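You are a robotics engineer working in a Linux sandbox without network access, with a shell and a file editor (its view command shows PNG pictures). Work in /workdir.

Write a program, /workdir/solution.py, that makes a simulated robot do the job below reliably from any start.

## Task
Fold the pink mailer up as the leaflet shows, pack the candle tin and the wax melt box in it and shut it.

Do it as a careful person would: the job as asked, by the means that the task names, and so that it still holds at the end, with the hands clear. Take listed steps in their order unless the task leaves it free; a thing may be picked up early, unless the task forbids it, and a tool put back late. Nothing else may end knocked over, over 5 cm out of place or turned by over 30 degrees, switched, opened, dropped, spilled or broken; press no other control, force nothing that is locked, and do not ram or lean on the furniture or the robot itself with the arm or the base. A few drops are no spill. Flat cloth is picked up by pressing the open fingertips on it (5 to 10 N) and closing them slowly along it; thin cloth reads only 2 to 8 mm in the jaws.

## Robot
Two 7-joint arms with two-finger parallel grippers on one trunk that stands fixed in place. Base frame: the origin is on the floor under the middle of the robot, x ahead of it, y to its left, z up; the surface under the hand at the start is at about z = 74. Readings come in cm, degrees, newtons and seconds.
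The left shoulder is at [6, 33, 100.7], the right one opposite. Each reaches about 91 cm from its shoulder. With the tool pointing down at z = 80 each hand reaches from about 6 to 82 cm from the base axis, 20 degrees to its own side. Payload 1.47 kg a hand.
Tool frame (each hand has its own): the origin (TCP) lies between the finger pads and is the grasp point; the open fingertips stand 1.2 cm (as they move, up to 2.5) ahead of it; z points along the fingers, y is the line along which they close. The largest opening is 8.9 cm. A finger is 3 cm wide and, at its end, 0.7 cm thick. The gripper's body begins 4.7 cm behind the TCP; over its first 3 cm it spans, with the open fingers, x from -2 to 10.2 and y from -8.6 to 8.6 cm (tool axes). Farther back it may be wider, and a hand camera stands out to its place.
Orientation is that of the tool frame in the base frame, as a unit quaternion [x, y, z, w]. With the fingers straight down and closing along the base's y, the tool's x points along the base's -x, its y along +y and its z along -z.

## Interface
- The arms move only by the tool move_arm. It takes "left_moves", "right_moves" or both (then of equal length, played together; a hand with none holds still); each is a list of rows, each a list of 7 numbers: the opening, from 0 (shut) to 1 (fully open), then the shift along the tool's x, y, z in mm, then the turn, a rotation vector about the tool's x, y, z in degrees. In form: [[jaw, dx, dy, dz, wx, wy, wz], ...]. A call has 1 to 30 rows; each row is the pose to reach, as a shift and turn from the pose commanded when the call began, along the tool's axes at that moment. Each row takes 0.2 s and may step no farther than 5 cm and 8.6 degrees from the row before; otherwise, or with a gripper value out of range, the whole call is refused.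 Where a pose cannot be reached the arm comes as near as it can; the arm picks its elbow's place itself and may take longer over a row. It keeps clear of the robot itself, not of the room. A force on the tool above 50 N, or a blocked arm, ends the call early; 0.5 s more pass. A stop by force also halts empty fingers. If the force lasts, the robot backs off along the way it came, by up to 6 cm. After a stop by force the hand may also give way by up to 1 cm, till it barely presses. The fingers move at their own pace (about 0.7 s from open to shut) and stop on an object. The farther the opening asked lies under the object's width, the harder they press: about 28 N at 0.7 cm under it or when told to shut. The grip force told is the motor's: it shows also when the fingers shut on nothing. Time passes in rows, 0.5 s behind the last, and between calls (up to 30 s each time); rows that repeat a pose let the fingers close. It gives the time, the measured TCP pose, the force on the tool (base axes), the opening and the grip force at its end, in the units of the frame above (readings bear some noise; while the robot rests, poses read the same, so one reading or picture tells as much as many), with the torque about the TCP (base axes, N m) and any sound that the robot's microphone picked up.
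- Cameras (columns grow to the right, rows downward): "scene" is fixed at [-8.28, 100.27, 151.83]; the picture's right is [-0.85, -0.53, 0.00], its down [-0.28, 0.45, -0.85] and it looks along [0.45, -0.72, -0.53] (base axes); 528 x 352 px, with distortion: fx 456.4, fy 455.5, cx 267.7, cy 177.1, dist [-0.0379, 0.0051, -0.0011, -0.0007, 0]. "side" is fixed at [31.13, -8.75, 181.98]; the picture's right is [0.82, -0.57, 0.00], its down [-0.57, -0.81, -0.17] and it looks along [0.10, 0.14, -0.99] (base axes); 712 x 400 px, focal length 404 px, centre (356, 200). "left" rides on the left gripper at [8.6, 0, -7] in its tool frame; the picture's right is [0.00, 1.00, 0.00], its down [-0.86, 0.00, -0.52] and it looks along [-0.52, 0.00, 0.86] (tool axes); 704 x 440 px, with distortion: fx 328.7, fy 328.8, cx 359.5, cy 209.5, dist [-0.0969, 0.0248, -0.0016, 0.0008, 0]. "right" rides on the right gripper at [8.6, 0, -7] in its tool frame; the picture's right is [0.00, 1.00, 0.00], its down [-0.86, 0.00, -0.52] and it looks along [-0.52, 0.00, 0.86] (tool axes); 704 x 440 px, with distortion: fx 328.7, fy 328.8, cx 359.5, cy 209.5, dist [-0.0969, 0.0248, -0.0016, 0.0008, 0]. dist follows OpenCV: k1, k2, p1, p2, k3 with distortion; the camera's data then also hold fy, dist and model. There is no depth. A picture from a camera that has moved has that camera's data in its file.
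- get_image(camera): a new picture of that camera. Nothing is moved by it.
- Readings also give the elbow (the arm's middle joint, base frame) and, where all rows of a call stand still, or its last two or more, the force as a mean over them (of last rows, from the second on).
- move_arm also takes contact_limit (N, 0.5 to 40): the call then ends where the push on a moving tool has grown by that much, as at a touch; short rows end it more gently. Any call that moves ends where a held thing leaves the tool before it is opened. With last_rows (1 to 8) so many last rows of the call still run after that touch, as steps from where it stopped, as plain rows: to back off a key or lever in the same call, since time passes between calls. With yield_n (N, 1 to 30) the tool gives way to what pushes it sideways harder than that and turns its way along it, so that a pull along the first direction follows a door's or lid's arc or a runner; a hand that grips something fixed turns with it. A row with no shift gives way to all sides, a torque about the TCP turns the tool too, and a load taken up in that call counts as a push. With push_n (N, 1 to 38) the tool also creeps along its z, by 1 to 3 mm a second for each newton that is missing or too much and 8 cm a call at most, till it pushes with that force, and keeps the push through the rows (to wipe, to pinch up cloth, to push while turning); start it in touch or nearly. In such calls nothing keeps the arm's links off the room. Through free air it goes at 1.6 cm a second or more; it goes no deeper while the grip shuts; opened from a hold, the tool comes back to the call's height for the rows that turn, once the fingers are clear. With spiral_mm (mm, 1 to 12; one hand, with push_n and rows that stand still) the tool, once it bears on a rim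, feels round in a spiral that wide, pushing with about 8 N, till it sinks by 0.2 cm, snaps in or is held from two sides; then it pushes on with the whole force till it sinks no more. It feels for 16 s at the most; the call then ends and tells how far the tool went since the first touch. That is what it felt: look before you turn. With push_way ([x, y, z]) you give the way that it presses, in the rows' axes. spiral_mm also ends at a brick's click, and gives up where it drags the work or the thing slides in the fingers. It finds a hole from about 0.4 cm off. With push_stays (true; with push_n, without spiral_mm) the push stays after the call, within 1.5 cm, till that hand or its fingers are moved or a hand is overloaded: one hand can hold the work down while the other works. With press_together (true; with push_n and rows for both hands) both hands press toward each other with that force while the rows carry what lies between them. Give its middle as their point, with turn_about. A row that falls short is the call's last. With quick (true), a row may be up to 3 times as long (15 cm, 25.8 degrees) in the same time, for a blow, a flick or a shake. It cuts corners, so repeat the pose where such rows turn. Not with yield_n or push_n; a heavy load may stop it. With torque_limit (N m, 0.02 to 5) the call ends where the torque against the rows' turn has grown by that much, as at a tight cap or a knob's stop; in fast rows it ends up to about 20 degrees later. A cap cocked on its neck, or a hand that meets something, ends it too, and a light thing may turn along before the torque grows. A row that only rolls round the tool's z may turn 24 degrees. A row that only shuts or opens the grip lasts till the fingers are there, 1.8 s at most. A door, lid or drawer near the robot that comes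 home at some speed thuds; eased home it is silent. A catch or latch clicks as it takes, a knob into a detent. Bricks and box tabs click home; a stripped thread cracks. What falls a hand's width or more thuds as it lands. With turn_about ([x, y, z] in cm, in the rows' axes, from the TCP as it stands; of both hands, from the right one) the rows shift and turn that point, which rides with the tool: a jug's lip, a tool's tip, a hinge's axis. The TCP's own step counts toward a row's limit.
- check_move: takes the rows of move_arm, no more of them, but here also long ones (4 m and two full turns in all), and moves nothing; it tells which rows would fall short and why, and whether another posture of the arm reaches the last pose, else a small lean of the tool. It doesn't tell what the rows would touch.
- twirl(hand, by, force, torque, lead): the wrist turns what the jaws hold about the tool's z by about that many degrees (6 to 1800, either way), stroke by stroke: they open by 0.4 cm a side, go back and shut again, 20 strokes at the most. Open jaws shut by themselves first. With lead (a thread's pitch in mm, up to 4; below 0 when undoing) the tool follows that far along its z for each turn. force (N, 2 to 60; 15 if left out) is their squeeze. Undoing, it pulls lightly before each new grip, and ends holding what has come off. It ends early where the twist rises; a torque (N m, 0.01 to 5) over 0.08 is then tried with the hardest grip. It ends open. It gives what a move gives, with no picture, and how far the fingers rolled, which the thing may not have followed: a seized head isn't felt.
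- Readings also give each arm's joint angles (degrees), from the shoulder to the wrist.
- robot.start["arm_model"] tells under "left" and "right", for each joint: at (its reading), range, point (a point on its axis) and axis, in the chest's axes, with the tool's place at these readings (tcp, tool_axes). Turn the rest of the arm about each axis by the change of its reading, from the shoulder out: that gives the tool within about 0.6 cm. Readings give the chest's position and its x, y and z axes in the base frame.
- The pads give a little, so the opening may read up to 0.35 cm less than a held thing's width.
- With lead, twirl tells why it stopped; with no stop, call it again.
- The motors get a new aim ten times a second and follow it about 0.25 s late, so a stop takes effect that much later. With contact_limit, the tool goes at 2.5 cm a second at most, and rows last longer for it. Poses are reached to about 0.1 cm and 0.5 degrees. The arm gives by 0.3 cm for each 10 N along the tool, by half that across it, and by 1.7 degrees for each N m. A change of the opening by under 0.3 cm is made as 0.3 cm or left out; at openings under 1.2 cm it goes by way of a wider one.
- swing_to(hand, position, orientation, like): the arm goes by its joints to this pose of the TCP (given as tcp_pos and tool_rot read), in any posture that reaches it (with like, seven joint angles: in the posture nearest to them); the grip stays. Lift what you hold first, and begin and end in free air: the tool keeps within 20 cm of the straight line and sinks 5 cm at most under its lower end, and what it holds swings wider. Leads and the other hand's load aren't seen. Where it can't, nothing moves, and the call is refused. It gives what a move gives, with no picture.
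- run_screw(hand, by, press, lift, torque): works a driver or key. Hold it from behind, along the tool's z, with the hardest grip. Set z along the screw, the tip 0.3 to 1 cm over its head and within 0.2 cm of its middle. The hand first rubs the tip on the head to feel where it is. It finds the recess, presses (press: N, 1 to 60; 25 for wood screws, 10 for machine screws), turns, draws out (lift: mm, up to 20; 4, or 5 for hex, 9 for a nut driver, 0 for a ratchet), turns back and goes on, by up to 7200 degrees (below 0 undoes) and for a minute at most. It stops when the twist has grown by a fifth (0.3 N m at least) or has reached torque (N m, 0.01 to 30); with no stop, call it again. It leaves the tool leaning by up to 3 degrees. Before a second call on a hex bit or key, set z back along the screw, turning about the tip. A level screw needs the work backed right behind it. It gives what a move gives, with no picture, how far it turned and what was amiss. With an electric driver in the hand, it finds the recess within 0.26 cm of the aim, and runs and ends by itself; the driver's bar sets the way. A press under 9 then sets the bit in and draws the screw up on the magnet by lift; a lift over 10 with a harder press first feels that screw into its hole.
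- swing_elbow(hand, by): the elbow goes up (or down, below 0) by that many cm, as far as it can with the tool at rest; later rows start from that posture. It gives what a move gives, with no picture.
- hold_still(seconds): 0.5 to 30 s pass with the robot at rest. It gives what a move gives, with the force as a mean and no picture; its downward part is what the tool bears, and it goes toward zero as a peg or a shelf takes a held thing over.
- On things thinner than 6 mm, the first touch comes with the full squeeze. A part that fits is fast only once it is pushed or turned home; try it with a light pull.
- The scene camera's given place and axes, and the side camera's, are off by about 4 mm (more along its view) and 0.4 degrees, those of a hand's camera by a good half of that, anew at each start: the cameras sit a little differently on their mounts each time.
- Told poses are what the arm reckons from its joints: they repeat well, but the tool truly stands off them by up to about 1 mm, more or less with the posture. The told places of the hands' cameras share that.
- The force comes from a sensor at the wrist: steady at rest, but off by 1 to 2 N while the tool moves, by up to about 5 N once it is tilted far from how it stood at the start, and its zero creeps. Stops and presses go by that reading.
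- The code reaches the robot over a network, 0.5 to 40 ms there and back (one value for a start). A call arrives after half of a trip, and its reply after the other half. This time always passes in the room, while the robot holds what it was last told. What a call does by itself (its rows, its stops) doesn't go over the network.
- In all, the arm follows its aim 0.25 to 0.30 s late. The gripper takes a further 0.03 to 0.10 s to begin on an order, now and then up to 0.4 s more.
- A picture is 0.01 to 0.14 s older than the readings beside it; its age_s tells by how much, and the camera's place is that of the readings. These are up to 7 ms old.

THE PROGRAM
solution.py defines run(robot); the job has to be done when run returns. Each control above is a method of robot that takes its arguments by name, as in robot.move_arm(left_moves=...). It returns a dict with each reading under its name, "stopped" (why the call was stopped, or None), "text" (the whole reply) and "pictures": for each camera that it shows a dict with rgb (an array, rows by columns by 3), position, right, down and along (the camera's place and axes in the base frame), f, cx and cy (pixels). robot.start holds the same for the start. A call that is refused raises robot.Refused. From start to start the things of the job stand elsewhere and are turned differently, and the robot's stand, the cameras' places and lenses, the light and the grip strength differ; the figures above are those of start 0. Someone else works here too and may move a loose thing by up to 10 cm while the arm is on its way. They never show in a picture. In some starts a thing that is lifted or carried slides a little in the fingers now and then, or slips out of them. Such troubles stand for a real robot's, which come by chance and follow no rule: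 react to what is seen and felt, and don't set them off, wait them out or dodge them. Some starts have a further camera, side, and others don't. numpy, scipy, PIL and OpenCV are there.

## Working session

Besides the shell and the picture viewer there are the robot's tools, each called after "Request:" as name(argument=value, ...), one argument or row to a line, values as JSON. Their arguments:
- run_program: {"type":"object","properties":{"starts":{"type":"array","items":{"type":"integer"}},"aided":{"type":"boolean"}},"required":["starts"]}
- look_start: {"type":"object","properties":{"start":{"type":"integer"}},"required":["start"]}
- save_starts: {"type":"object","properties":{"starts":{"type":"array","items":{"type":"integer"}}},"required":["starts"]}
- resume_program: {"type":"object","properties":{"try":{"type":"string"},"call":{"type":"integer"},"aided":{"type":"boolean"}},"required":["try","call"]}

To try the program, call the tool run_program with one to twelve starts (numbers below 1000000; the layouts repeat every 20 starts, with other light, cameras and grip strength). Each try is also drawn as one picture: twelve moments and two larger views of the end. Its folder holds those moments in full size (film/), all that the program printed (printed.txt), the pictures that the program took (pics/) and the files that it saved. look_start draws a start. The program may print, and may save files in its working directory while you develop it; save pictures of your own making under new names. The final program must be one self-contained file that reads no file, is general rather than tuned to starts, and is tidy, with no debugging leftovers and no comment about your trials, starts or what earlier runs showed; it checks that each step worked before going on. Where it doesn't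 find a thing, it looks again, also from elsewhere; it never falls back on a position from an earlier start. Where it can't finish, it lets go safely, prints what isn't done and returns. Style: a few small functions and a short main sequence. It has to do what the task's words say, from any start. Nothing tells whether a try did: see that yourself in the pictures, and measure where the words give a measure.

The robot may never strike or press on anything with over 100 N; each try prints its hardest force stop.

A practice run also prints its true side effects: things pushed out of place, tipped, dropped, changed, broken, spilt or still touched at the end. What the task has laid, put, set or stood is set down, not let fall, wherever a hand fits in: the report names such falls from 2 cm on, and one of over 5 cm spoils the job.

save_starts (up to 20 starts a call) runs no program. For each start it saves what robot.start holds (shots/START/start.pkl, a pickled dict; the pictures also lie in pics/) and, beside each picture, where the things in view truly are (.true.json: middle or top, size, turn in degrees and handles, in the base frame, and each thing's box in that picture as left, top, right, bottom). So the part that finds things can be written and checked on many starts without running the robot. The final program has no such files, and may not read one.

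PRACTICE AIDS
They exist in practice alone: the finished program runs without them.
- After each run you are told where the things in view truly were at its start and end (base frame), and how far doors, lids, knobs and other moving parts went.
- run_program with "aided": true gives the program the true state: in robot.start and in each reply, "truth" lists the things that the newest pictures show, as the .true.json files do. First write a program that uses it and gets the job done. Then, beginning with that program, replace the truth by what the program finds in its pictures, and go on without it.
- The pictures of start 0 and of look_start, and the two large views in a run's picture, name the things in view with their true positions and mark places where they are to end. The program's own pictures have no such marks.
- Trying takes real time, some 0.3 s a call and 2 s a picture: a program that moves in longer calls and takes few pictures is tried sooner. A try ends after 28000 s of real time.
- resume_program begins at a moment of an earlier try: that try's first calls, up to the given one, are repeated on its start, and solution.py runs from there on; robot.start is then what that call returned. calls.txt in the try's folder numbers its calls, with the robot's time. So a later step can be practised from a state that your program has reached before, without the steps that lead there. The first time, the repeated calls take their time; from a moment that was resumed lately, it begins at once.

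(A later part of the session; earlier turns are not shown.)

Request:
resume_program(
  try="056_start4",
  call=67,
)

```text
start 4: the program ran to its end; ended at 115 s after 2 calls; force stops 0; side effects: mailer is still touched; picture: runs/058_start4/film.png
truly, at the start (base frame, cm): pink mailer middle [39.5, 19.5, 74.1], turned -118.0 degrees; candle tin middle [46.0, -11.5, 75.3], turned 74.0 degrees; pink mailer inside top [39.8, 19.3, 74.3], turned -118.0 degrees; wax melt box middle [53.5, -22.2, 75.0], turned -32.0 degrees; pink mailer front wall middle [31.5, 23.7, 74.1], turned to 0.0 degrees (shut 90.0, open 0.0); pink mailer left outer wall middle [45.5, 30.8, 74.1], turned to -0.0 degrees (shut 90.0, open 0.0); pink mailer back wall middle [47.5, 15.2, 74.1], turned to -0.0 degrees (shut 90.0, open 0.0); pink mailer left front ear middle [36.9, 33.8, 74.1], turned to -0.0 degrees (shut 90.0, open 0.0); pink mailer left back ear middle [52.8, 25.5, 74.1], turned to 0.0 degrees (shut 90.0, open 0.0); pink mailer right inner wall middle [30.0, 1.5, 74.1], turned to 0.0 degrees (shut 90.0, open 0.0); pink mailer left wall top middle [47.2, 34.1, 74.1], turned to 0.0 degrees (shut 90.0, open 0.0); pink mailer right back ear middle [42.0, 5.1, 74.1], turned to 0.0 degrees (shut 90.0, open 0.0); pink mailer right wall top middle [31.7, 4.8, 74.1], turned to 0.0 degrees (shut 90.0, open 0.0); pink mailer right lid wing middle [50.4, 1.5, 74.1], turned to 0.0 degrees (shut 90.0, open 0.0); pink mailer right outer wall middle [33.5, 8.1, 74.1], turned to -0.0 degrees (shut 90.0, open 0.0); pink mailer right front ear middle [26.2, 13.5, 74.1], turned to -0.0 degrees (shut 90.0, open 0.0)
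truly, at the end (base frame, cm): pink mailer middle [31.5, 12.1, 74.1], turned -91.0 degrees; candle tin middle [58.5, -12.0, 75.3], turned 115.0 degrees; pink mailer inside top [31.9, 12.1, 74.3], turned -91.0 degrees; wax melt box middle [58.3, -25.0, 75.0], turned -20.0 degrees; pink mailer front wall middle [22.4, 12.2, 74.2], turned to 0.0 degrees (shut 90.0, open 0.0); pink mailer back wall middle [40.6, 12.0, 74.1], turned to 0.0 degrees (shut 90.0, open 0.0); pink mailer left back ear middle [40.6, 23.5, 74.1], turned to 0.0 degrees (shut 90.0, open 0.0); pink mailer left outer wall middle [31.7, 24.9, 74.1], turned to 0.0 degrees (shut 90.0, open 0.0); pink mailer right front ear middle [22.4, 0.7, 74.2], turned to 0.0 degrees (shut 90.0, open 0.0); pink mailer left wall top middle [31.7, 28.7, 74.2], turned to 0.1 degrees (shut 90.0, open 0.0); pink mailer left front ear middle [22.7, 23.7, 74.2], turned to 0.0 degrees (shut 90.0, open 0.0); pink mailer left inner wall middle [31.8, 32.4, 74.2], turned to 0.0 degrees (shut 90.0, open 0.0); pink mailer left lid wing middle [49.7, 22.6, 74.2], turned to 0.1 degrees (shut 90.0, open 0.0); pink mailer right outer wall middle [31.3, -0.7, 74.2], turned to 0.0 degrees (shut 90.0, open 0.0); pink mailer lid middle [49.5, 11.8, 74.2], turned to 0.0 degrees (shut 90.0, open 0.0); pink mailer right back ear middle [40.3, 0.5, 74.2], turned to 0.0 degrees (shut 90.0, open 0.0)
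truly, parts that move: pink mailer front wall turns from 90 (shut) to 0 (open) degrees: 0 at the start, 0 to 0 on the way, 0 at the end; pink mailer left outer wall turns from 90 (shut) to 0 (open) degrees: -0 at the start, -0 to -0 on the way, 0 at the end; pink mailer back wall turns from 90 (shut) to 0 (open) degrees: -0 at the start, -0 to -0 on the way, 0 at the end; pink mailer left front ear turns from 90 (shut) to 0 (open) degrees: -0 at the start, -0 to -0 on the way, 0 at the end; pink mailer left back ear turns from 90 (shut) to 0 (open) degrees: 0 at the start, 0 to 0.1 on the way, 0 at the end; pink mailer right inner wall turns from 90 (shut) to 0 (open) degrees: 0 at the start, 0 to 0 on the way, -0 at the end; pink mailer left wall top turns from 90 (shut) to 0 (open) degrees: 0 at the start, 0 to 0.1 on the way, 0.1 at the end; pink mailer right back ear turns from 90 (shut) to 0 (open) degrees: 0 at the start, -0.1 to 0 on the way, 0 at the end
```

```bash
cd /workdir; cat runs/058_start4/o.txt | cut -c1-900
```

```text
(no output)
```

```bash
cd /workdir && ls && wc -l src/*.py && cat src/a_arms.py
```

```text
dev
pics
runs
shots
solution.py
src
src_055
start0
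v
  238 src/a_arms.py
  253 src/b_eyes.py
  374 src/c_skills.py
  350 src/d_main.py
 1215 total
"""Folds the pink mailer, packs the candle tin and the wax melt box in it and shuts it.

Lengths are in cm, angles in degrees, forces in N. In the mailer's own frame u runs from the
front wall toward the lid, v to the left and h up. Card springs back, so every crease is bent
past its final angle. After each step the hand cameras measure the mailer anew.
"""
import re
from contextlib import suppress
from functools import partial
from typing import Callable, NamedTuple

import cv2
import numpy as np
from scipy.ndimage import map_coordinates
from scipy.optimize import least_squares
from scipy.spatial.transform import Rotation

X, Y, Z = np.eye(3)
SIDE = {'left': 1, 'right': -1}
OTHER = {'left': 'right', 'right': 'left'}
TABLE = 74.0
OPEN = 8.88


class Trouble(Exception):
    """A step did not go as planned."""


# ---------------------------------------------------------------- geometry

def sin(angle):
    return np.sin(np.radians(angle))


def cos(angle):
    return np.cos(np.radians(angle))


def rot(axis, angle):
    return Rotation.from_rotvec(np.radians(angle) * np.asarray(axis, float)).as_matrix()


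def turn_between(a, b):
    """Rotation vector from orientation a to b, in a's axes."""
    return np.degrees(Rotation.from_matrix(a.T @ b).as_rotvec())


def tool(yaw, lean_u=0.0, lean_v=0.0):
    """Fingers down, the camera toward -u at yaw 0, the wrist leaning toward +u and +v."""
    return rot(Y, lean_u) @ rot(X, -lean_v) @ rot(Z, yaw) @ np.diag([-1.0, 1.0, -1.0])


def ray(angle):
    """Direction of a flap that lay along -u and has been raised by angle."""
    return np.array([-cos(angle), 0, sin(angle)])


class Frame:
    """An upright frame on the table; called with (u, v, h) it gives that point in base axes."""

    def __init__(self, x, y, yaw):
        self.x, self.y, self.yaw = x, y, yaw
        self.R = rot(Z, yaw)
        self.u, self.v = self.R @ X, self.R @ Y

    def __call__(self, u, v, h=0.0):
        return np.array([self.x, self.y, TABLE]) + self.R @ [u, v, h]

    def local(self, point):
        return (point - self(0, 0)) @ self.R

    def sub(self, u, v, yaw):
        return Frame(*self(u, v)[:2], self.yaw + yaw)


class Pose(NamedTuple):
    """A hand's TCP, its orientation and the gap between its jaws."""
    p: np.ndarray
    R: np.ndarray
    gap: float

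    def by(self, shift):
        return self._replace(p=self.p + shift)

    def jaws(self, gap):
        return self._replace(gap=gap)

    def about(self, point, axis, angle):
        turn = rot(axis, angle)
        return Pose(point + turn @ (self.p - point), turn @ self.R, self.gap)


def tip_length(gap):
    return np.interp(gap, np.linspace(0, OPEN, 9), [2.44, 2.5, 2.51, 2.46, 2.36, 2.21, 2.0, 1.68, 1.22])


def tip_at(point, R, gap, finger=0, x=0.0, back=0.0):
    """Pose with a finger's pad (+1 or -1; 0 is between them) at point, `back` behind its tip."""
    return Pose(point - R @ [x, finger * gap / 2, tip_length(gap) - back], R, gap)


def tip_on(point, push, R, gap, finger=0, x=0.0):
    """Pose whose finger (0: either) just touches the plane through point that faces `push`."""
    corners = np.array([(a, s * (gap / 2 + out), -back) for a in (-1.55, 1.55)
                        for s in ((finger,) if finger else (1, -1))
                        for out, back in ((0, 0), (0.7, 0), (1.3, 0.8))])
    middle = np.array([x, finger * (gap / 2 + 0.35), 0])
    ahead = ((corners - middle) @ R.T @ push).max()
    return Pose(point - R @ (middle + tip_length(gap) * Z) - ahead * push, R, gap)


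# ---------------------------------------------------------------- arms

def rows_between(a, b, step):
    """How many rows the way from pose a to pose b needs."""
    way, turn = np.linalg.norm(b.p - a.p), turn_between(a.R, b.R)
    rolls = way < 1e-6 and np.linalg.norm(turn[:2]) < 1e-3
    return int(max(1, np.ceil(max(way / step, np.linalg.norm(turn) / (23 if rolls else 8.3)) - 1e-6)))


def blend(a, b, t):
    return Pose(a.p + t * (b.p - a.p), a.R @ rot(turn_between(a.R, b.R), t), a.gap + t * (b.gap - a.gap))


class Arms:
    """Moves the hands through poses given in base axes."""

    def __init__(self, robot):
        self.robot, self.last, self.pressing, self.clicks = robot, robot.start, set(), 0
        self.pose = {h: self.measured(h, self.opening(h)) for h in SIDE}

    def call(self, control, **arguments):
        try:
            self.last = control(**arguments)
        except self.robot.Refused as refusal:
            raise Trouble(refusal) from None
        self.clicks += self.last['text'].count('click')

    def measured(self, hand, gap):
        return Pose(np.array(self.last[hand + '_tcp_pos'], float),
                    Rotation.from_quat(self.last[hand + '_tool_rot']).as_matrix(), gap)

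    def force(self, hand):
        return np.array(self.last.get(hand + '_mean force', self.last[hand + '_force']))

    def moment(self, hand):
        return np.array(self.last[hand + '_moment'])

    def opening(self, hand):
        return self.last[hand + '_opening']

    def grip(self, hand):
        return self.last[hand + '_grasp_force']

    def joints(self, hand):
        return self.last[hand + '_joint angles']

    def wait(self, seconds):
        self.call(self.robot.hold_still, seconds=seconds)

    def picture(self, camera):
        return self.robot.get_image(camera=camera)['pictures'][camera]

    def swing(self, hand, goal, like):
        self.call(self.robot.swing_to, hand=hand, position=goal.p.tolist(), like=[float(q) for q in like],
                  orientation=Rotation.from_matrix(goal.R).as_quat().tolist())
        self.pose[hand] = self.measured(hand, self.pose[hand].gap)

    def go(self, hand, *poses, **options):
        return self.move({hand: poses}, **options)

    def move(self, paths, step=4.5, holding=False, **options):
        """Plays the hands' paths together. True if a touch, or the loss of what is held, ended them."""
        rows = {h: [self.pose[h]] for h in paths}
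        for goals in zip(*paths.values()):
            starts = [rows[h][-1] for h in paths]
            count = max(rows_between(a, b, step) for a, b in zip(starts, goals))
            for h, a, b in zip(paths, starts, goals):
                rows[h] += [blend(a, b, (k + 1) / count) for k in range(count)]
                rows[h] += [b] * 2 * (count > 3)        # the arm needs a moment to settle after a long way
        rows = {h: poses[1:] for h, poses in rows.items()}
        while any(rows.values()):
            why = self.send({h: poses[:30] for h, poses in rows.items()}, options)
            if 'held thing' in why and not holding:
                done = int(re.search(r'row (\d+)', self.last['text']).group(1)) - 1
                return self.move({h: poses[done:] for h, poses in rows.items()}, step, **options)
            if 'held thing' in why or 'as was asked' in why:
                return True
            if why:
                raise Trouble(why)
            rows = {h: poses[30:] for h, poses in rows.items()}
        return False

    def send(self, rows, options):
        """One call of move_arm; keeps track of the poses that the robot now holds."""
        moves = {h + '_moves': [[float(np.clip(q.gap / OPEN, 0, 1)),
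                                 *(10 * (q.p - self.pose[h].p) @ self.pose[h].R).tolist(),
                                 *turn_between(self.pose[h].R, q.R).tolist()] for q in poses]
                 for h, poses in rows.items()}
        self.call(self.robot.move_arm, **moves, **options)
        why = self.last['stopped'] or ''
        for h in SIDE if why else rows:
            asked = rows[h][-1] if h in rows else self.pose[h]
            got, load = self.measured(h, asked.gap), np.linalg.norm(self.force(h))
            off, skew = np.linalg.norm(got.p - asked.p), np.linalg.norm(turn_between(asked.R, got.R))
            crept = 'push_n' in options or h in self.pressing
            self.pose[h] = got if why or crept or (load < 2.5 and (off > 0.15 or skew > 0.7)) else asked
            if 'push_n' in options:
                self.pressing.add(h)
            elif load < 2.5 or why:
                self.pressing.discard(h)
            if not (why or crept) and (off > 1 + 0.1 * load or skew > 4):
                why = f'the {h} hand fell short'
        return why

    def lift(self, hand, height):
        self.go(hand, self.pose[hand].by(height * Z))

    def feel(self, hand, shift, force=4):
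        """Moves slowly until the hand touches something. True if it did."""
        return self.go(hand, self.pose[hand].by(shift), step=0.2, contact_limit=force)

    def bear(self, hand, force, reach=2.0):
        """Lowers the hand onto what is under it. Gives the touch pose and the shift that presses with force."""
        if not self.feel(hand, -reach * Z, 5):
            raise Trouble(f'nothing under the {hand} hand')
        touch, before = self.pose[hand], self.force(hand)[2]
        self.go(hand, *[touch.by(-0.6 * Z)] * 3)
        f = self.force(hand)
        depth = 0.6 + (force - f[2]) / np.clip((f[2] - before) / 0.6, 10, 30)
        aside = f * [1, 1, 0] / max(f[2], 5) * force / 16
        return touch, aside * min(1, 0.5 / (np.linalg.norm(aside) + 1e-9)) - depth * Z

    def press(self, hand, force):
        touch, shift = self.bear(hand, force)
        self.go(hand, *[touch.by(shift)] * 2)
```

```bash
cd /workdir && cat src/b_eyes.py
```

```text
# ---------------------------------------------------------------- the mailer's shape

def blank():
    """Each panel's parent, a point on its crease, the crease's axis and its outline when flat."""
    def strip(u0, u1, v0, v1):
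        return [(u0, v0), (u1, v0), (u1, v1), (u0, v1)]

    tuck = [(23.51, 7.75), (27.8, 7.75), (28.8, 7.5), (29.5, 6.8), (29.75, 5.8)]
    ear = [(5.95, 9), (12.3, 9), (12.1, 11.8), (10.7, 14.2), (5.95, 14.2)]
    wing = [(12.8, 8.2), (22.8, 8.2), (20.8, 14.2), (17.45, 14.2), (14.7, 11.9), (13.75, 10.75), (13.1, 9.5)]
    inner = [(-5.4, 16.91), (5.4, 16.91), (5.05, 23.65), (-5.05, 23.65)]
    panels = {'base': (None, (0, 0), Y, strip(-5.65, 5.65, -9.33, 9.33)),
              'front wall': ('base', (-5.65, 0), Y, strip(-12.5, -5.65, -9, 9)),
              'back wall': ('base', (5.65, 0), -Y, strip(5.65, 12.55, -9, 9)),
              'lid': ('back wall', (12.55, 0), -Y, strip(12.55, 23.51, -8.2, 8.2)),
              'tuck flap': ('lid', (23.51, 0), -Y, tuck + [(u, -v) for u, v in tuck[::-1]])}
    for side, s in SIDE.items():
        for name, parent, crease, outline in (
                ('front ear', 'front wall', 9, [(-u, v) for u, v in ear]),
                ('back ear', 'back wall', 9, ear),
                ('outer wall', 'base', 9.33, strip(-5.8, 5.8, 9.33, 16.23)),
                ('wall top', side + ' outer wall', 16.23, strip(-5.45, 5.45, 16.23, 16.91)),
                ('inner wall', side + ' wall top', 16.91, inner),
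                ('lid wing', 'lid', 8.2, wing)):
            panels[f'{side} {name}'] = parent, (0, s * crease), s * X, [(u, s * v) for u, v in outline]
    return {name: (parent, np.array([*crease, 0.15]), axis, dotted(outline))
            for name, (parent, crease, axis, outline) in panels.items()}


def dotted(outline):
    corners = np.array([(u, v, 0.15) for u, v in outline])
    return np.vstack([np.linspace(a, b, int(np.linalg.norm(b - a)) + 1, endpoint=False)
                      for a, b in zip(corners, np.roll(corners, -1, 0))])


PANELS = blank()
PLACE = ['x', 'y', 'yaw']


def shape(state):
    """The panels' outlines and normals, for a state that holds the mailer's place and its creases' angles."""
    placed = {None: (rot(Z, state['yaw']), np.array([state['x'], state['y'], TABLE]))}
    panels = []
    for name, (parent, crease, axis, outline) in PANELS.items():
        R, t = placed[parent]
        if state.get(name):
            fold = rot(axis, state[name])
            R, t = R @ fold, t + R @ (crease - fold @ crease)
        placed[name] = R, t
        panels.append((outline @ R.T + t, R[:, 2]))
    return panels


# ---------------------------------------------------------------- pictures

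class View:
    """A picture, its camera and its colours. error is the camera's shift and turn on its mount."""

    def __init__(self, picture, error=np.zeros(6)):
        self.camera, self.error = picture, error
        red, green, blue = cv2.split(np.log(cv2.GaussianBlur(picture['rgb'].astype(np.float32), (0, 0), 0.8) + 4))
        self.red, self.gold, self.purple = red, green - 2 * blue, green - blue < -0.22
        self.dark = red < np.log(42)
        self.pink = (red + blue - 2 * green > 0.11) & (green - blue > -0.15) & (red - green > 0.22) & ~self.dark
        self.weight = np.where(self.pink, 1, np.where(self.dark, -0.1, -0.7)).astype(np.float32)
        self.depth = signed_distance(self.pink)

    def place(self):
        axes = np.array([self.camera[k] for k in ('right', 'down', 'along')], float).T
        return self.camera['position'] + axes @ self.error[:3], axes @ rot(self.error[3:], 1)

    def pixels(self, points):
        c, (eye, axes) = self.camera, self.place()
        seen = (points - eye) @ axes
        x, y = np.moveaxis(seen[..., :2] / np.maximum(seen[..., 2:], 0.5), -1, 0)
        k1, k2, p1, p2 = c.get('dist', [0] * 5)[:4]
        r2 = np.minimum(x * x + y * y, 3)
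        gain = 1 + k1 * r2 + k2 * r2 * r2
        x, y = x * gain + 2 * p1 * x * y + p2 * (r2 + 2 * x * x), y * gain + p1 * (r2 + 2 * y * y) + 2 * p2 * x * y
        return np.clip(np.stack([c['cx'] + c['f'] * x, c['cy'] + c.get('fy', c['f']) * y], -1), -2000, 2000)

    def sample(self, image, points, outside=np.nan):
        """The image's values where these points show."""
        return map_coordinates(image.astype(np.float32), np.moveaxis(self.pixels(points), -1, 0)[::-1],
                               order=1, cval=outside)

    def faces(self, panels):
        """Outlines of the panels' faces that look toward the camera."""
        eye = self.place()[0]
        return np.vstack([edge + 0.15 * normal * np.sign((eye - edge[0]) @ normal) for edge, normal in panels])

    def silhouette(self, panels):
        mask = np.zeros(self.pink.shape, np.uint8)
        corners = np.round(16 * self.pixels(self.faces(panels))).astype(np.int32)
        for outline in np.split(corners, np.cumsum([len(edge) for edge, _ in panels])[:-1]):
            cv2.fillPoly(mask, [outline], 1, shift=4)
        return mask


def signed_distance(mask):
    """Pixels from the mask's border, negative inside."""
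    inside, outside = (cv2.distanceTransform(m.astype(np.uint8), cv2.DIST_L2, 5) for m in (mask, ~mask))
    return np.where(mask, 0.5 - inside, outside - 0.5)


def climb(score, state, steps, halvings=4):
    """Pattern search for the state with the best score. Gives that score and the state."""
    best = score(state)
    for scale in 0.5 ** np.arange(halvings):
        before = None
        while before != best:
            before = best
            for key, step in steps.items():
                for sign in (1, -1):
                    trial = {**state, key: state.get(key, 0) + sign * scale * step}
                    value = score(trial)
                    if value > best + 3:
                        best, state = value, trial
    return best, state


def overlap(views):
    """Scores a state by the pink pixels that the mailer would cover in it, less the others."""
    def score(state):
        panels = shape(state)
        return sum(cv2.sumElems(view.weight * view.silhouette(panels))[0] for view in views)
    return score


def match(views, state):
    """The share of the mailer's silhouette that is pink."""
    masks = [(view, (view.silhouette(shape(state)) > 0) & ~view.dark) for view in views]
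    return sum(view.pink[mask].sum() for view, mask in masks) / max(sum(mask.sum() for _, mask in masks), 3000)


def search(views, state):
    """Looks for the mailer all over the table."""
    score = overlap(views)
    seeds = [{**state, 'x': x, 'y': y, 'yaw': yaw}
             for x in range(28, 62, 8) for y in range(-6, 34, 8) for yaw in (-45, -15, 15, 45)]
    fits = [climb(score, seed, {'x': 4, 'y': 4, 'yaw': 10}) for seed in sorted(seeds, key=score)[-4:]]
    return max(fits, key=lambda fit: fit[0])[1]


def refine(views, state, creases, cameras=()):
    """Fits the silhouette's border to the pink border. Each error in cameras is fitted too, in place."""
    keys = PLACE + list(creases)
    first = np.concatenate([[state.get(k, 0) for k in keys], *cameras])
    spread = np.array([5, 5, 10] + [10] * len(creases) + [0.25] * 6 * len(cameras))

    def unpack(values):
        for error, part in zip(cameras, values[len(keys):].reshape(-1, 6)):
            error[:] = part
        return {**state, **dict(zip(keys, values))}

    def misfit(values, chosen):
        panels = shape(unpack(values))
        gaps = [view.sample(view.depth, view.faces(panels)[seen], 30) for view, seen in zip(views, chosen)]
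        return np.concatenate([*gaps, (values - first) / spread])

    values = first
    for scale in (4, 1.5, 0.7):
        chosen = [border(view, shape(unpack(values))) for view in views]
        values = least_squares(misfit, values, loss='cauchy', f_scale=scale, max_nfev=12, args=(chosen,),
                               jac=lambda at, *args: slopes(misfit, at, spread / 100, *args)).x
    return unpack(values)


def measure(views, before, expected, loose):
    """The mailer's state after a step that should have brought the expected changes."""
    score, steps = overlap(views), {'x': 2, 'y': 2, 'yaw': 4}

    def settle(state):
        for crease in sorted(set(expected) & loose):
            state = max(({**state, crease: a} for a in (expected[crease], *range(0, 130, 4))),
                        key=lambda trial: score(trial) - 2 * abs(trial[crease] - expected[crease]))
        return refine(views, climb(score, state, {**steps, **dict.fromkeys(sorted(loose), 4)})[1], sorted(loose))

    guesses = [{**before, **expected}] + [before] * bool(expected)
    state = settle(max((climb(score, guess, steps) for guess in guesses), key=lambda fit: fit[0])[1])
    if match(views, state) < 0.93:
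        state = max([state] + [settle(search(views, guess)) for guess in guesses], key=score)
    return state


def slopes(function, at, steps, *args):
    base = function(at, *args)
    return np.array([(function(at + shift, *args) - base) / shift.sum() for shift in np.diag(steps)]).T


def border(view, panels):
    """Which outline points lie on the silhouette's border, clear of the fingers."""
    points = view.faces(panels)
    solid = cv2.morphologyEx(view.silhouette(panels), cv2.MORPH_CLOSE, np.ones((5, 5), np.uint8))
    inside = view.sample(signed_distance(solid > 0), points)
    hidden = view.sample(cv2.blur(view.dark.astype(np.float32), (9, 9)), points)
    return (inside > -1.6) & (hidden < 0.3)




def table_edge(views):
    """x of the table's front edge: the strongest step from dark to light."""
    xs = np.arange(15, 50, 0.05)
    grid = np.stack(np.meshgrid(xs, np.arange(-12, 36, 1.0), [TABLE], indexing='ij'), -1)[:, :, 0]
    steps = np.hstack([view.sample(np.exp(view.red), grid + 0.15 * X) - view.sample(np.exp(view.red), grid - 0.15 * X)
                       for view in views])
    seen = np.isfinite(steps)
    return xs[np.argmax(np.where(seen, steps, 0).sum(1) / np.maximum(seen.sum(1), 20))]


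def table_grid(height, step):
    return np.stack(np.meshgrid(np.arange(16, 86, step), np.arange(-48, 46, step), [TABLE + height]), -1)[:, :, 0]


def find_tin(view, floor):
    """The tin shows as a pale disc in a golden ring."""
    ring = np.array([(cos(a), sin(a), 0) for a in range(0, 360, 20)])
    gold = np.where(view.purple | view.dark, np.nan, view.gold)

    def rim(centres, inner, outer):
        steps = [view.sample(gold, centres[..., None, :] + r * ring) for r in (inner, outer)]
        return np.where(steps[1] - steps[0] < 1.3, steps[1] - steps[0], 0)

    def sharpness(at):
        return 3000 * np.minimum(rim(np.array([at['x'], at['y'], TABLE + floor + 2.6]), 2.3, 2.65), 0.5).mean()

    grid = table_grid(floor + 2.6, 0.35)
    near = np.linalg.norm(grid - view.place()[0], axis=-1) < 58
    grid = grid[near & (view.sample(view.red - view.pink, grid, 0) > np.log(70))]
    scores = np.sort(rim(grid, 1.75, 2.7), 1)[:, 2]
    if scores.max(initial=0) < 0.25:
        return None
    x, y, _ = grid[scores.argmax()]
    return Frame(**climb(sharpness, {'x': x, 'y': y, 'yaw': 0}, {'x': 0.2, 'y': 0.2}, 3)[1])


def find_wax(view, floor):
    """The wax melt box shows as a purple cuboid; its frame has u along it."""
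    def hull(at):
        box = Frame(**at)
        corners = np.array([box(u, v, floor + h) for u in (-3.6, 3.6) for v in (-2.3, 2.3) for h in (0, 2)])
        outline = cv2.convexHull(np.round(16 * view.pixels(corners)).astype(np.int32))
        return cv2.fillConvexPoly(np.zeros(view.purple.shape, np.uint8), outline, 1, shift=4) > 0

    grid, weight = table_grid(floor + 1.5, 0.4), np.where(view.purple, 1, np.where(view.dark, 0, -0.7))
    share = cv2.blur(view.sample(view.purple, grid, 0), (11, 11))
    if share.max() < 0.5:
        return None
    x, y, _ = grid.reshape(-1, 3)[share.argmax()]
    fits = [climb(lambda at: weight[hull(at)].sum(), {'x': x, 'y': y, 'yaw': yaw}, {'x': 0.8, 'y': 0.8, 'yaw': 16}, 5)
            for yaw in (0, 60, 120)]
    return Frame(**max(fits, key=lambda fit: fit[0])[1])
```

```bash
cd /workdir && cat src/c_skills.py
```

```text
# ---------------------------------------------------------------- moving and holding the mailer

def hold(arms, hand, point, R, force=15):
    """Pins the card to the table with the shut fingers."""
    spot = tip_on(point, -Z, R, 0)
    arms.go(hand, spot.by(9 * Z), spot.by(0.7 * Z))
    arms.press(hand, force)


def brace(arms, hand, M):
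    """Steadies the box with two fingertips on a side wall's top."""
    s = SIDE[hand]
    spot = tip_at(M(-2.2, 8.85 * s, 7.5), M.R @ tool(270 * s, 0, 20 * s), 3.55, x=-1.55)
    arms.go(hand, spot.by(5 * Z + 4 * s * M.v), spot.by(0.7 * Z), spot.by(0.7 * Z))
    arms.press(hand, 14)


def clamp(arms, hand, M):
    """Steadies the box by gripping a finished side wall."""
    spot = tip_at(M(0.5, 9 * SIDE[hand], 3.5), M.R @ tool(0, -15), 3.5)
    arms.go(hand, spot.by(9 * Z), spot, spot.jaws(0.5), spot.jaws(0.5))


def drag(arms, M, goal):
    """Slides the flat blank toward goal under two fingers, which overshoot because they slip."""
    far = max(np.linalg.norm(goal(6, v) - M(6, v)) for v in (-12, 12))
    gain, u = min(1.3 + 0.3 / far, 14 / far), np.clip(50 - (M.x + goal.x) / 2, 0, 9)
    way = [Frame(*(np.array([M.x, M.y, M.yaw]) * (1 - t) + t * np.array([goal.x, goal.y, goal.yaw])))
           for t in np.linspace(0, gain, int(gain * far) + 3)]
    spots = {h: [tip_at(F(u, 11.5 * s), tool(270 * s), 0) for F in way] for h, s in SIDE.items()}
    arms.move({h: [spots[h][0].by(4 * Z), spots[h][0].by(0.7 * Z)] for h in SIDE})
    arms.move({h: [arms.pose[h]] * 3 for h in SIDE}, push_n=7)
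    arms.move({h: [q.by((arms.pose[h].p - q.p) * Z) for q in spots[h][1:] + spots[h][-1:]] for h in SIDE}, push_n=7)


def on_front_wall(M, hand, wall):
    return tip_at(M(-5.65, 3.2 * SIDE[hand], 0.15) + 4.3 * M.R @ ray(wall), M.R @ tool(270, wall - 90), 0)


def seize_front(arms, hand, M, wall):
    """Grips the raised front wall, coming from the front to keep clear of the lid."""
    grip = on_front_wall(M, hand, wall)
    above = grip.by(4.5 * M.R @ ray(wall)).jaws(3.8)
    arms.go(hand, above.by(3 * Z - 3 * M.u), above, grip.jaws(3.8), grip, grip)
    if arms.opening(hand) < 0.12:
        raise Trouble('the fingers missed the front wall')


def release_front(arms, hand):
    loose = arms.pose[hand].jaws(3)
    above = loose.by(-4.5 * loose.R @ Z)
    arms.go(hand, loose, loose, above, above.by(3 * Z - 3 * X))


def tow(arms, M, wall, goal):
    """Slides the mailer to goal by its front wall."""
    seize_front(arms, 'right', M, wall)
    arms.go('right', on_front_wall(goal, 'right', wall), step=1.2)
    release_front(arms, 'right')


# ---------------------------------------------------------------- folding

def raise_front(arms, M, angle):
    """A slanted pad catches the front wall's edge, which has to overhang or stand up, and sweeps it over."""
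    F = M.sub(-5.65, -3.2, 0)
    R = F.R @ tool(270, -22)

    def pose(a, deeper=0.0):
        reach, face = np.interp(a, [35, 60], [1.3, 1.6]), 0.15 * Z - 0.15 * ray(a + 90)
        back = reach if a < 68 else 0
        point = face + (6.85 - reach + back) * ray(a) + deeper * ray(max(a, 68) + 90)
        return tip_at(F(*point), R, 4.44, -1, back=back)

    ready = pose(angle, -0.35 - angle / 30)
    sweep = [a for a in (*range(0, 50, 5), *range(50, 140, 10), 136, 140, 140) if a >= angle]
    arms.go('right', ready.by(-10 * R @ Z), ready.by(-2 * R @ Z), ready, *[pose(a, 0.2) for a in sweep])
    arms.wait(7)
    arms.go('right', *[pose(a) for a in range(130, 60, -10)])


def prise(arms, hand, F, length, yaw, angle=0.0, top=45, dwell=0):
    """One fingertip pins a flap at its crease, the other pad grips its free edge, and the hand rocks back.

    F lies on the crease with u pointing away from the flap."""
    pivot, tilt = np.array([0.9 if angle else 0.6, 0, 0.3]), 0.0 if angle else -1.8

    def span(lean):
        along, edge = rot(Y, lean) @ X, pivot + rot(Y, lean) @ [-0.6, 0, length * sin(angle)] - 0.15 * Z
        return along @ edge + np.sqrt((along @ edge) ** 2 - edge @ edge + length ** 2)

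    def pose(lean, shift, slack):
        pin = F(*(pivot + rot(Y, lean) @ [-0.6, 0, 0])) + shift
        at = tip_at(pin, F.R @ tool(yaw, lean + tilt), span(lean) + max(slack, -0.2), -1 if yaw == 90 else 1)
        return at.jaws(span(0 if lean < 25 or top < 30 else top) + slack)

    arms.go(hand, pose(0, 8 * Z, 0.4), *[pose(0, 0.6 * Z, 0.4)] * 2)
    free, unloaded = arms.force(hand), arms.moment(hand)
    if not arms.feel(hand, -1.6 * Z):
        raise Trouble('no table under the fingers')
    level, light = (arms.pose[hand].p - pose(0, 0 * Z, 0.4).p) * Z, arms.force(hand) - free
    probe = level - 0.45 * Z
    arms.go(hand, *[pose(0, probe, 0.4)] * 3)

    # The probing press tells how deep 20 N lie and whether both fingertips bear.
    f, m = arms.force(hand) - free, arms.moment(hand) - unloaded
    stiffness, load = np.clip((f[2] - light[2]) / 0.39, 12, 40), max(f[2], 5)
    down = probe - (20 - f[2]) / stiffness * Z + f * [1, 1, 0] / load * 0.67
    if not angle:
        lever = (m @ F.v + 0.02 * f @ F.u) / load / 0.035
        more = np.clip(0.6 * (lever + 0.4), -0.5, 1.0)
        tilt, down = tilt + more, down - 0.06 * more * Z
    arms.go(hand, pose(0, probe, 0.4), *[pose(0, probe, -0.1)] * 2, pose(0.3, (down + probe) / 2, -0.1),
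            *[pose(0.6, down, -0.55)] * 2)

    leans = [*np.arange(1.5, 24, 1.5), *np.linspace(24, top, 8 if top > 30 else 2), *[top] * 7]
    lost = arms.go(hand, *[pose(a, down + F.u * min(0.7, a / 10, 0.2 + a / 50), -0.55) for a in leans], holding=True)
    if dwell and not lost:
        arms.wait(dwell)
    if lost or arms.grip(hand) < 3:
        raise Trouble('the edge slipped off the pad')
    rest = max(2, top - 0.42 * (top + angle) - 4)
    arms.go(hand, *[pose(a, down + 0.4 * F.u, -0.55) for a in np.linspace(top, rest, 5)[1:]],
            pose(rest, (down + level) / 2, 0.3), *[pose(rest, level + h * Z, 1.4) for h in (0.3, 0.5, 6)])


def raise_back(arms, M, wall, tuck):
    """Takes the raised tuck flap, at angle tuck to the table, and pulls lid and back wall over with it."""
    def hinge(a):
        return M(5.65, 0, 0.15) + 17.9 * M.R @ ray(180 - a)

    upright, depth = max(75, tuck), min(3.2, 17.9 * sin(wall) + 6.24 * sin(tuck) + 0.1)
    R = M.R @ tool(90, 90 - upright)

    def seize(a, slack=0.0):
        edge = hinge(wall) + M.R @ (6.24 * ray(180 - a) + 0.15 * ray(270 - a))
        gap = (depth * sin(upright - a) + 0.3) / cos(upright - a) if a < upright else 0
        return tip_at(edge - slack * R @ Y, R, gap + 2 * slack, -1, back=depth)

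    def pull(a, bend=None):
        bend = bend or np.interp(a, [0, 75, 140], [75, 100, 103])
        return seize(upright).about(hinge(wall), -M.v, bend - upright).by(hinge(a) - hinge(wall)).jaws(0)

    arms.go('left', seize(tuck, 1.5).by(6 * Z), seize(tuck, 1.5), seize(tuck, 0.4),
            *[seize(a, -0.2) for a in np.linspace(tuck, upright, 7)], *[pull(wall, upright)] * 2)
    if arms.opening('left') < 0.12:
        raise Trouble('the fingers missed the tuck flap')
    if arms.go('left', *[pull(a) for a in np.linspace(wall, 143, 30)[1:]], pull(143), holding=True):
        raise Trouble('the tuck flap slipped')
    arms.wait(7)
    arms.go('left', *[pull(a, 103) for a in np.linspace(135, 83, 9)], *[pull(83, 90)] * 2)
    arms.go('left', *[pull(83, 90).jaws(3.5)] * 2, pull(83, 90).jaws(3.5).by(6 * Z))


def bend_ear(arms, hand, M, end, wall, top):
    """The shut fingers sweep an ear of the front (end -1) or back (end 1) wall inward."""
    s = SIDE[hand]
    inward, out = M.R @ (ray(wall + 90) * [-end, 1, 1]), s * M.v
    hinge = M(5.65 * end, 9 * s, 0.15) + 3.6 * M.R @ (ray(wall) * [-end, 1, 1])

    def pose(a, clear=0.0):
        push = cos(a) * inward - sin(a) * out
        R = M.R @ rot(Z, s * end * np.interp(a, [60, 160], [0, 20])) @ tool(90 * s, 0, 58 * s)
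        return tip_on(hinge + 3.8 * (cos(a) * out + sin(a) * inward) - (0.15 + clear) * push, push, R, 0, x=1.55)

    ready = pose(0, 0.9)
    arms.go(hand, ready.by(8 * out + 6 * Z), ready.by(3 * out + Z), ready,
            *[pose(a) for a in np.linspace(0, top, 13)], pose(top))
    arms.wait(5)
    arms.go(hand, *[pose(a) for a in np.linspace(top, 70, 6)], pose(70, 0.5).by(7 * out + 4 * Z))


def pull_upright(arms, hand, M, front, back):
    """Two fingertips on the ears' top edges draw the leaning front and back walls upright."""
    s = SIDE[hand]

    def pose(t):
        (u0, h0), (u1, h1) = [(5.65 + 5.7 * cos(a) - 4.1 * sin(a), 0.15 + 5.7 * sin(a) + 4.1 * cos(a))
                              for a in (front + t * (92 - front), back + t * (92 - back))]
        R = M.R @ tool(270 * s, -np.degrees(np.arctan2(h1 - h0, u0 + u1)), 6 * s)
        return tip_at(M((u1 - u0) / 2, 9.4 * s, (h0 + h1) / 2), R, min(OPEN, u0 + u1 - 1))

    arms.go(hand, arms.pose[hand].by(11 * Z), pose(0).by(5 * Z), *[pose(0).by(0.7 * Z)] * 2)
    touch, shift = arms.bear(hand, 14)
    down = (touch.p + shift - pose(0).p) * Z
    arms.go(hand, *[pose(min(t, 1)).by(down) for t in np.arange(0, 1.5, 0.2)])


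class SideWall:
    """Rolls a side wall up and over. Its shape is given by the outer wall's angle and the inner wall's bend."""

    def __init__(self, arms, hand, M):
        self.arms, self.hand, self.s, self.clicks = arms, hand, SIDE[hand], arms.clicks
        self.F = M.sub(0.5, 9.33 * self.s, -90 * self.s)

    def pose(self, outer, bend, lean, over, gap=0.0, deeper=0.0):
        """The leading finger against the inner wall, reaching `over` past its edge."""
        top = max(min(12, bend / 4), bend - 130)
        edge = 0.15 * Z + 6.9 * ray(outer) + 0.68 * ray(outer + top) + 6.74 * ray(outer + bend)
        slope = max(outer + bend, 90 + lean)
        point = edge - 0.15 * ray(outer + bend + 90) - over * ray(slope) + deeper * ray(slope + 90)
        R = self.F.R @ tool(90 * self.s, lean, -self.s * np.interp(bend, [110, 150], [0, 22]))
        return tip_on(self.F(*point), self.F.R @ ray(slope + 90), R, gap, -self.s)

    def astride(self, bend):
        """As pose, with the trailing finger backing the upright outer wall."""
        lean, clear, gap = np.interp(bend, [75, 135], [-35, 0]), np.interp(bend, [65, 90], [0.8, 0]), 4.4
        for _ in range(6):
            p, R, _ = self.pose(90, bend, lean, 2.5, gap)
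            u = max(self.F.local(p + R @ [x, self.s * gap / 2, tip_length(gap)])[0] for x in (-1.55, 1.55))
            gap = float(np.clip(gap + (u + 0.15 + clear) / cos(lean), 0, OPEN))
        return self.pose(90, bend, lean, 2.5, gap)

    def lift(self, outer, bend):
        """Gets behind the inner wall's raised edge and pushes the whole wall up."""
        def pose(a, deeper):
            return self.pose(a, np.interp(a, [outer, 70], [bend, 60]), np.interp(a, [0, 30], [-25, -35]),
                             np.interp(a, [0, 25], [1.0, 2.5]), np.interp(a, [30, 70], [0, 6.4]), deeper)

        sweep = [pose(a, 0.15) for a in (*range(3, 24, 3), *np.linspace(24, 90, 10), 90) if a > outer]
        self.arms.go(self.hand, *[pose(outer, -1).by(h * Z) for h in (9, 2, 0.6)], pose(outer, 0), *sweep)
        self.arms.go(self.hand, *[self.astride(b) for b in (*range(68, 111, 7), 110)])

    def catch(self, outer):
        """Stands a rolled wall up again that has sprung half open."""
        way = [self.astride(110).about(self.F(0, 0, 0.15), self.F.v, a - 90) for a in np.linspace(outer - 10, 90, 12)]
        self.arms.go(self.hand, way[0].by(-8 * way[0].R @ Z), *way)

    def roll(self):
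        p, R, gap = self.astride(150)
        high = self.F.local(p + R @ Z * tip_length(gap))[2]
        pinch = [tip_at(self.F(max(w, 1) / 2 - 0.15, 0, h), R, w) for w, h in np.linspace((gap, high), (0.75, 2.7), 7)]
        self.arms.go(self.hand, *[self.astride(b) for b in np.linspace(110, 150, 7)[1:]], *pinch, pinch[-1])
        if self.arms.opening(self.hand) < 0.85:
            raise Trouble('the wall is not in the jaws')

    def lock(self):
        """Presses the wall's top with the palm until both tabs click into the base; eases off if they stick."""
        arms, hand = self.arms, self.hand
        for k in range(12):
            if arms.clicks >= self.clicks + 2:
                break
            if k and k % 2 == 0:
                arms.lift(hand, 1.4)
            arms.go(hand, *[arms.pose[hand]] * 12, holding=True, push_n=38, push_way=(-Z @ arms.pose[hand].R).tolist())
        eased = arms.pose[hand].by(0.8 * Z)
        arms.go(hand, eased, *[eased.jaws(2.7)] * 2)


def along_lid(M, angle):
    """Direction up a lid that has been shut by angle."""
    return M.R @ ray(90 - angle)


def lid_hinge(M):
    return M(5.65, 0, 0.15) + 6.9 * along_lid(M, -2)


def bend_tuck(arms, hand, M, lid, tuck):
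    """Grips the tuck flap from the side and twists it forward about its crease."""
    s, crease = SIDE[hand], lid_hinge(M) + 10.96 * along_lid(M, lid)
    R = M.R @ rot(Y, -lid - tuck) @ tool(270 * s, 0, 60 * s)
    grip = tip_at(crease + 3.2 * along_lid(M, lid + tuck) + 5 * s * M.v, R, 0)
    arms.go(hand, grip.by(-9 * R @ Z).jaws(4.4), *[grip.jaws(4.4)] * 2, grip, grip)
    if arms.opening(hand) < 0.12:
        raise Trouble('the fingers missed the tuck flap')
    arms.go(hand, *[grip.about(crease, -M.v, min(a, 100) - tuck) for a in np.arange(tuck, 125, 7.7)])
    arms.wait(2)
    back = [grip.about(crease, -M.v, a - tuck) for a in np.linspace(100, 55, 7)]
    loose = back[-1].jaws(2.7)
    arms.go(hand, *back, loose, loose, loose.by(-9 * loose.R @ Z))


def bend_wing(arms, hand, M, lid):
    """One finger sweeps a wing forward and in while the other backs the lid."""
    s = SIDE[hand]
    out, ahead, R = s * M.v, along_lid(M, lid + 90), M.R @ tool(270 * s, 0, 55 * s)
    hinge = lid_hinge(M) + 7 * along_lid(M, lid) + 8.2 * out

    def pose(a, clear=0.0):
        push, gap = cos(a) * ahead - sin(a) * out, 4.4 * sin(max(a, 90)) + np.interp(a, [90, 125], [1.4, 0.3])
        return tip_on(hinge + 4.4 * (cos(a) * out + sin(a) * ahead) - (0.15 + clear) * push, push, R, gap, -s, -1.55)

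    arms.go(hand, pose(0, 1).by(7 * out + 5 * Z), pose(0, 1), *[pose(a) for a in range(0, 161, 10)], pose(160))
    arms.wait(6)
    arms.go(hand, *[pose(a) for a in range(160, 99, -15)], pose(90, 0.5), pose(90, 0.5).by(8 * out + 3 * Z))


def shut_lid(arms, hand, M, start, tuck):
    """One finger leads the tuck flap down behind the front wall, then the other presses the lid home."""
    s = SIDE[hand]
    way = np.array([(0, tuck, 3.5, 0), (12, tuck + 6, 3.5, 0), (25, 68, 3.5, 0), (35, 78, 3.5, 0), (42, 90, 3.5, 5),
                    (48, 103, 3.4, 12), (53, 110, 3.2, 18), (61, 111, 3.0, 25), (67, 109, 2.9, 28)])
    way[:, :2] = np.maximum(way[:, :2], [start, tuck])

    def lead(t):
        lid, flap, reach, lean = [np.interp(t, range(len(way)), column) for column in way.T]
        crease, over = lid_hinge(M) + 10.96 * along_lid(M, lid), along_lid(M, lid - 90)
        point = crease + reach * along_lid(M, lid + flap) + 0.15 * along_lid(M, lid + flap - 90)
        gap = 5.0 if t <= 4 else ((point - crease) @ over - 0.15) / (along_lid(M, 90 + lean) @ over)
        return tip_at(point, M.R @ tool(270 * s, -lean), gap, -s)

    def press(lid):
        point = lid_hinge(M) + 7.3 * along_lid(M, lid) + 0.15 * along_lid(M, lid - 90)
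        return tip_on(point, along_lid(M, lid + 90), M.R @ tool(270 * s, np.interp(lid, [67, 80], [-28, 0])), 6.66, s)

    if start < 68:
        arms.go(hand, lead(0).by(7 * Z + 16 * s * M.v), lead(0).by(7 * Z), lead(0).by(Z))
        arms.go(hand, *[lead(t) for t in np.arange(0, 8.3, 0.25)])
    else:
        arms.go(hand, press(68).by(5 * Z))
    arms.go(hand, *[press(a) for a in (*np.linspace(68, 89, 12), 89, 92, 92, 92)])
    arms.wait(8)
    arms.go(hand, press(88), press(84), step=1.5)


# ---------------------------------------------------------------- the goods

class Good(NamedTuple):
    """A thing to pack. It is gripped across its width, offset toward the robot, with the hand pitched back."""
    name: str
    find: Callable
    width: float
    radius: float
    symmetry: float
    heading: float      # the hand's preferred yaw, from the arm's direction
    offset: float
    pitch: float

    def grip(self, F, floor=0.0):
        point = F(-self.offset, 0, floor + 0.45 + 1.55 * sin(self.pitch))
        return tip_at(point, F.R @ tool(0, -self.pitch), self.width)

    def turned(self, F, yaw):
        """The same thing's frame, turned by its symmetry to the nearest to yaw."""
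        return Frame(F.x, F.y, F.yaw + self.symmetry * round((yaw - F.yaw) / self.symmetry))


TIN = Good('candle tin', find_tin, 5.4, 2.7, 1, -90, 0.0, 18)
WAX = Good('wax melt box', find_wax, 4.6, 4.3, 180, -116, 1.0, 5)


def take(arms, good, F):
    around = good.grip(F).jaws(good.width + 2.2)
    arms.go('right', around.by(3.2 * Z))
    if arms.go('right', around, step=0.5, contact_limit=8):
        raise Trouble('the fingers met something')
    arms.go('right', *[around.jaws(good.width - 0.8)] * 3)
    if abs(arms.opening('right') - good.width) > 0.45:
        raise Trouble(f'the {good.name} is not in the jaws')


def carry(arms, good, frames, height):
    """Lifts the thing, carries it through the frames and sets it down at the last one."""
    first, *rest = frames
    way = [good.grip(F, height) for F in (first, Frame(first.x, first.y, max(first.yaw, -120)), *rest)]
    way += [good.grip(rest[-1], 2.0)] * 2
    lost = arms.go('right', *[pose.jaws(good.width - 0.8) for pose in way], step=3, holding=True)
    if lost or arms.opening('right') < good.width - 0.45:
        raise Trouble(f'the {good.name} slipped out')
    arms.feel('right', -3 * Z)
    loose = arms.pose['right'].jaws(good.width + 0.6)
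    arms.go('right', loose, loose, loose.by(11 * Z))


def shove(arms, M, u, v, s):
    """The shut fingers push the tin from (u, v) toward the box's side s."""
    def pose(tin, h):
        return tip_at(M(u, tin - 4.5 * s, h), M.R @ tool(0, -18, 15 * s), 0)

    arms.go('right', *[pose(v - 0.6 * s, 11)] * 3, pose(v - 0.6 * s, 1.4), pose(v, 1.4))
    arms.go('right', *[pose(5.4 * s, 1.4)] * 2, pose(4.6 * s, 1.5), pose(4.6 * s, 12), step=1.0)
```

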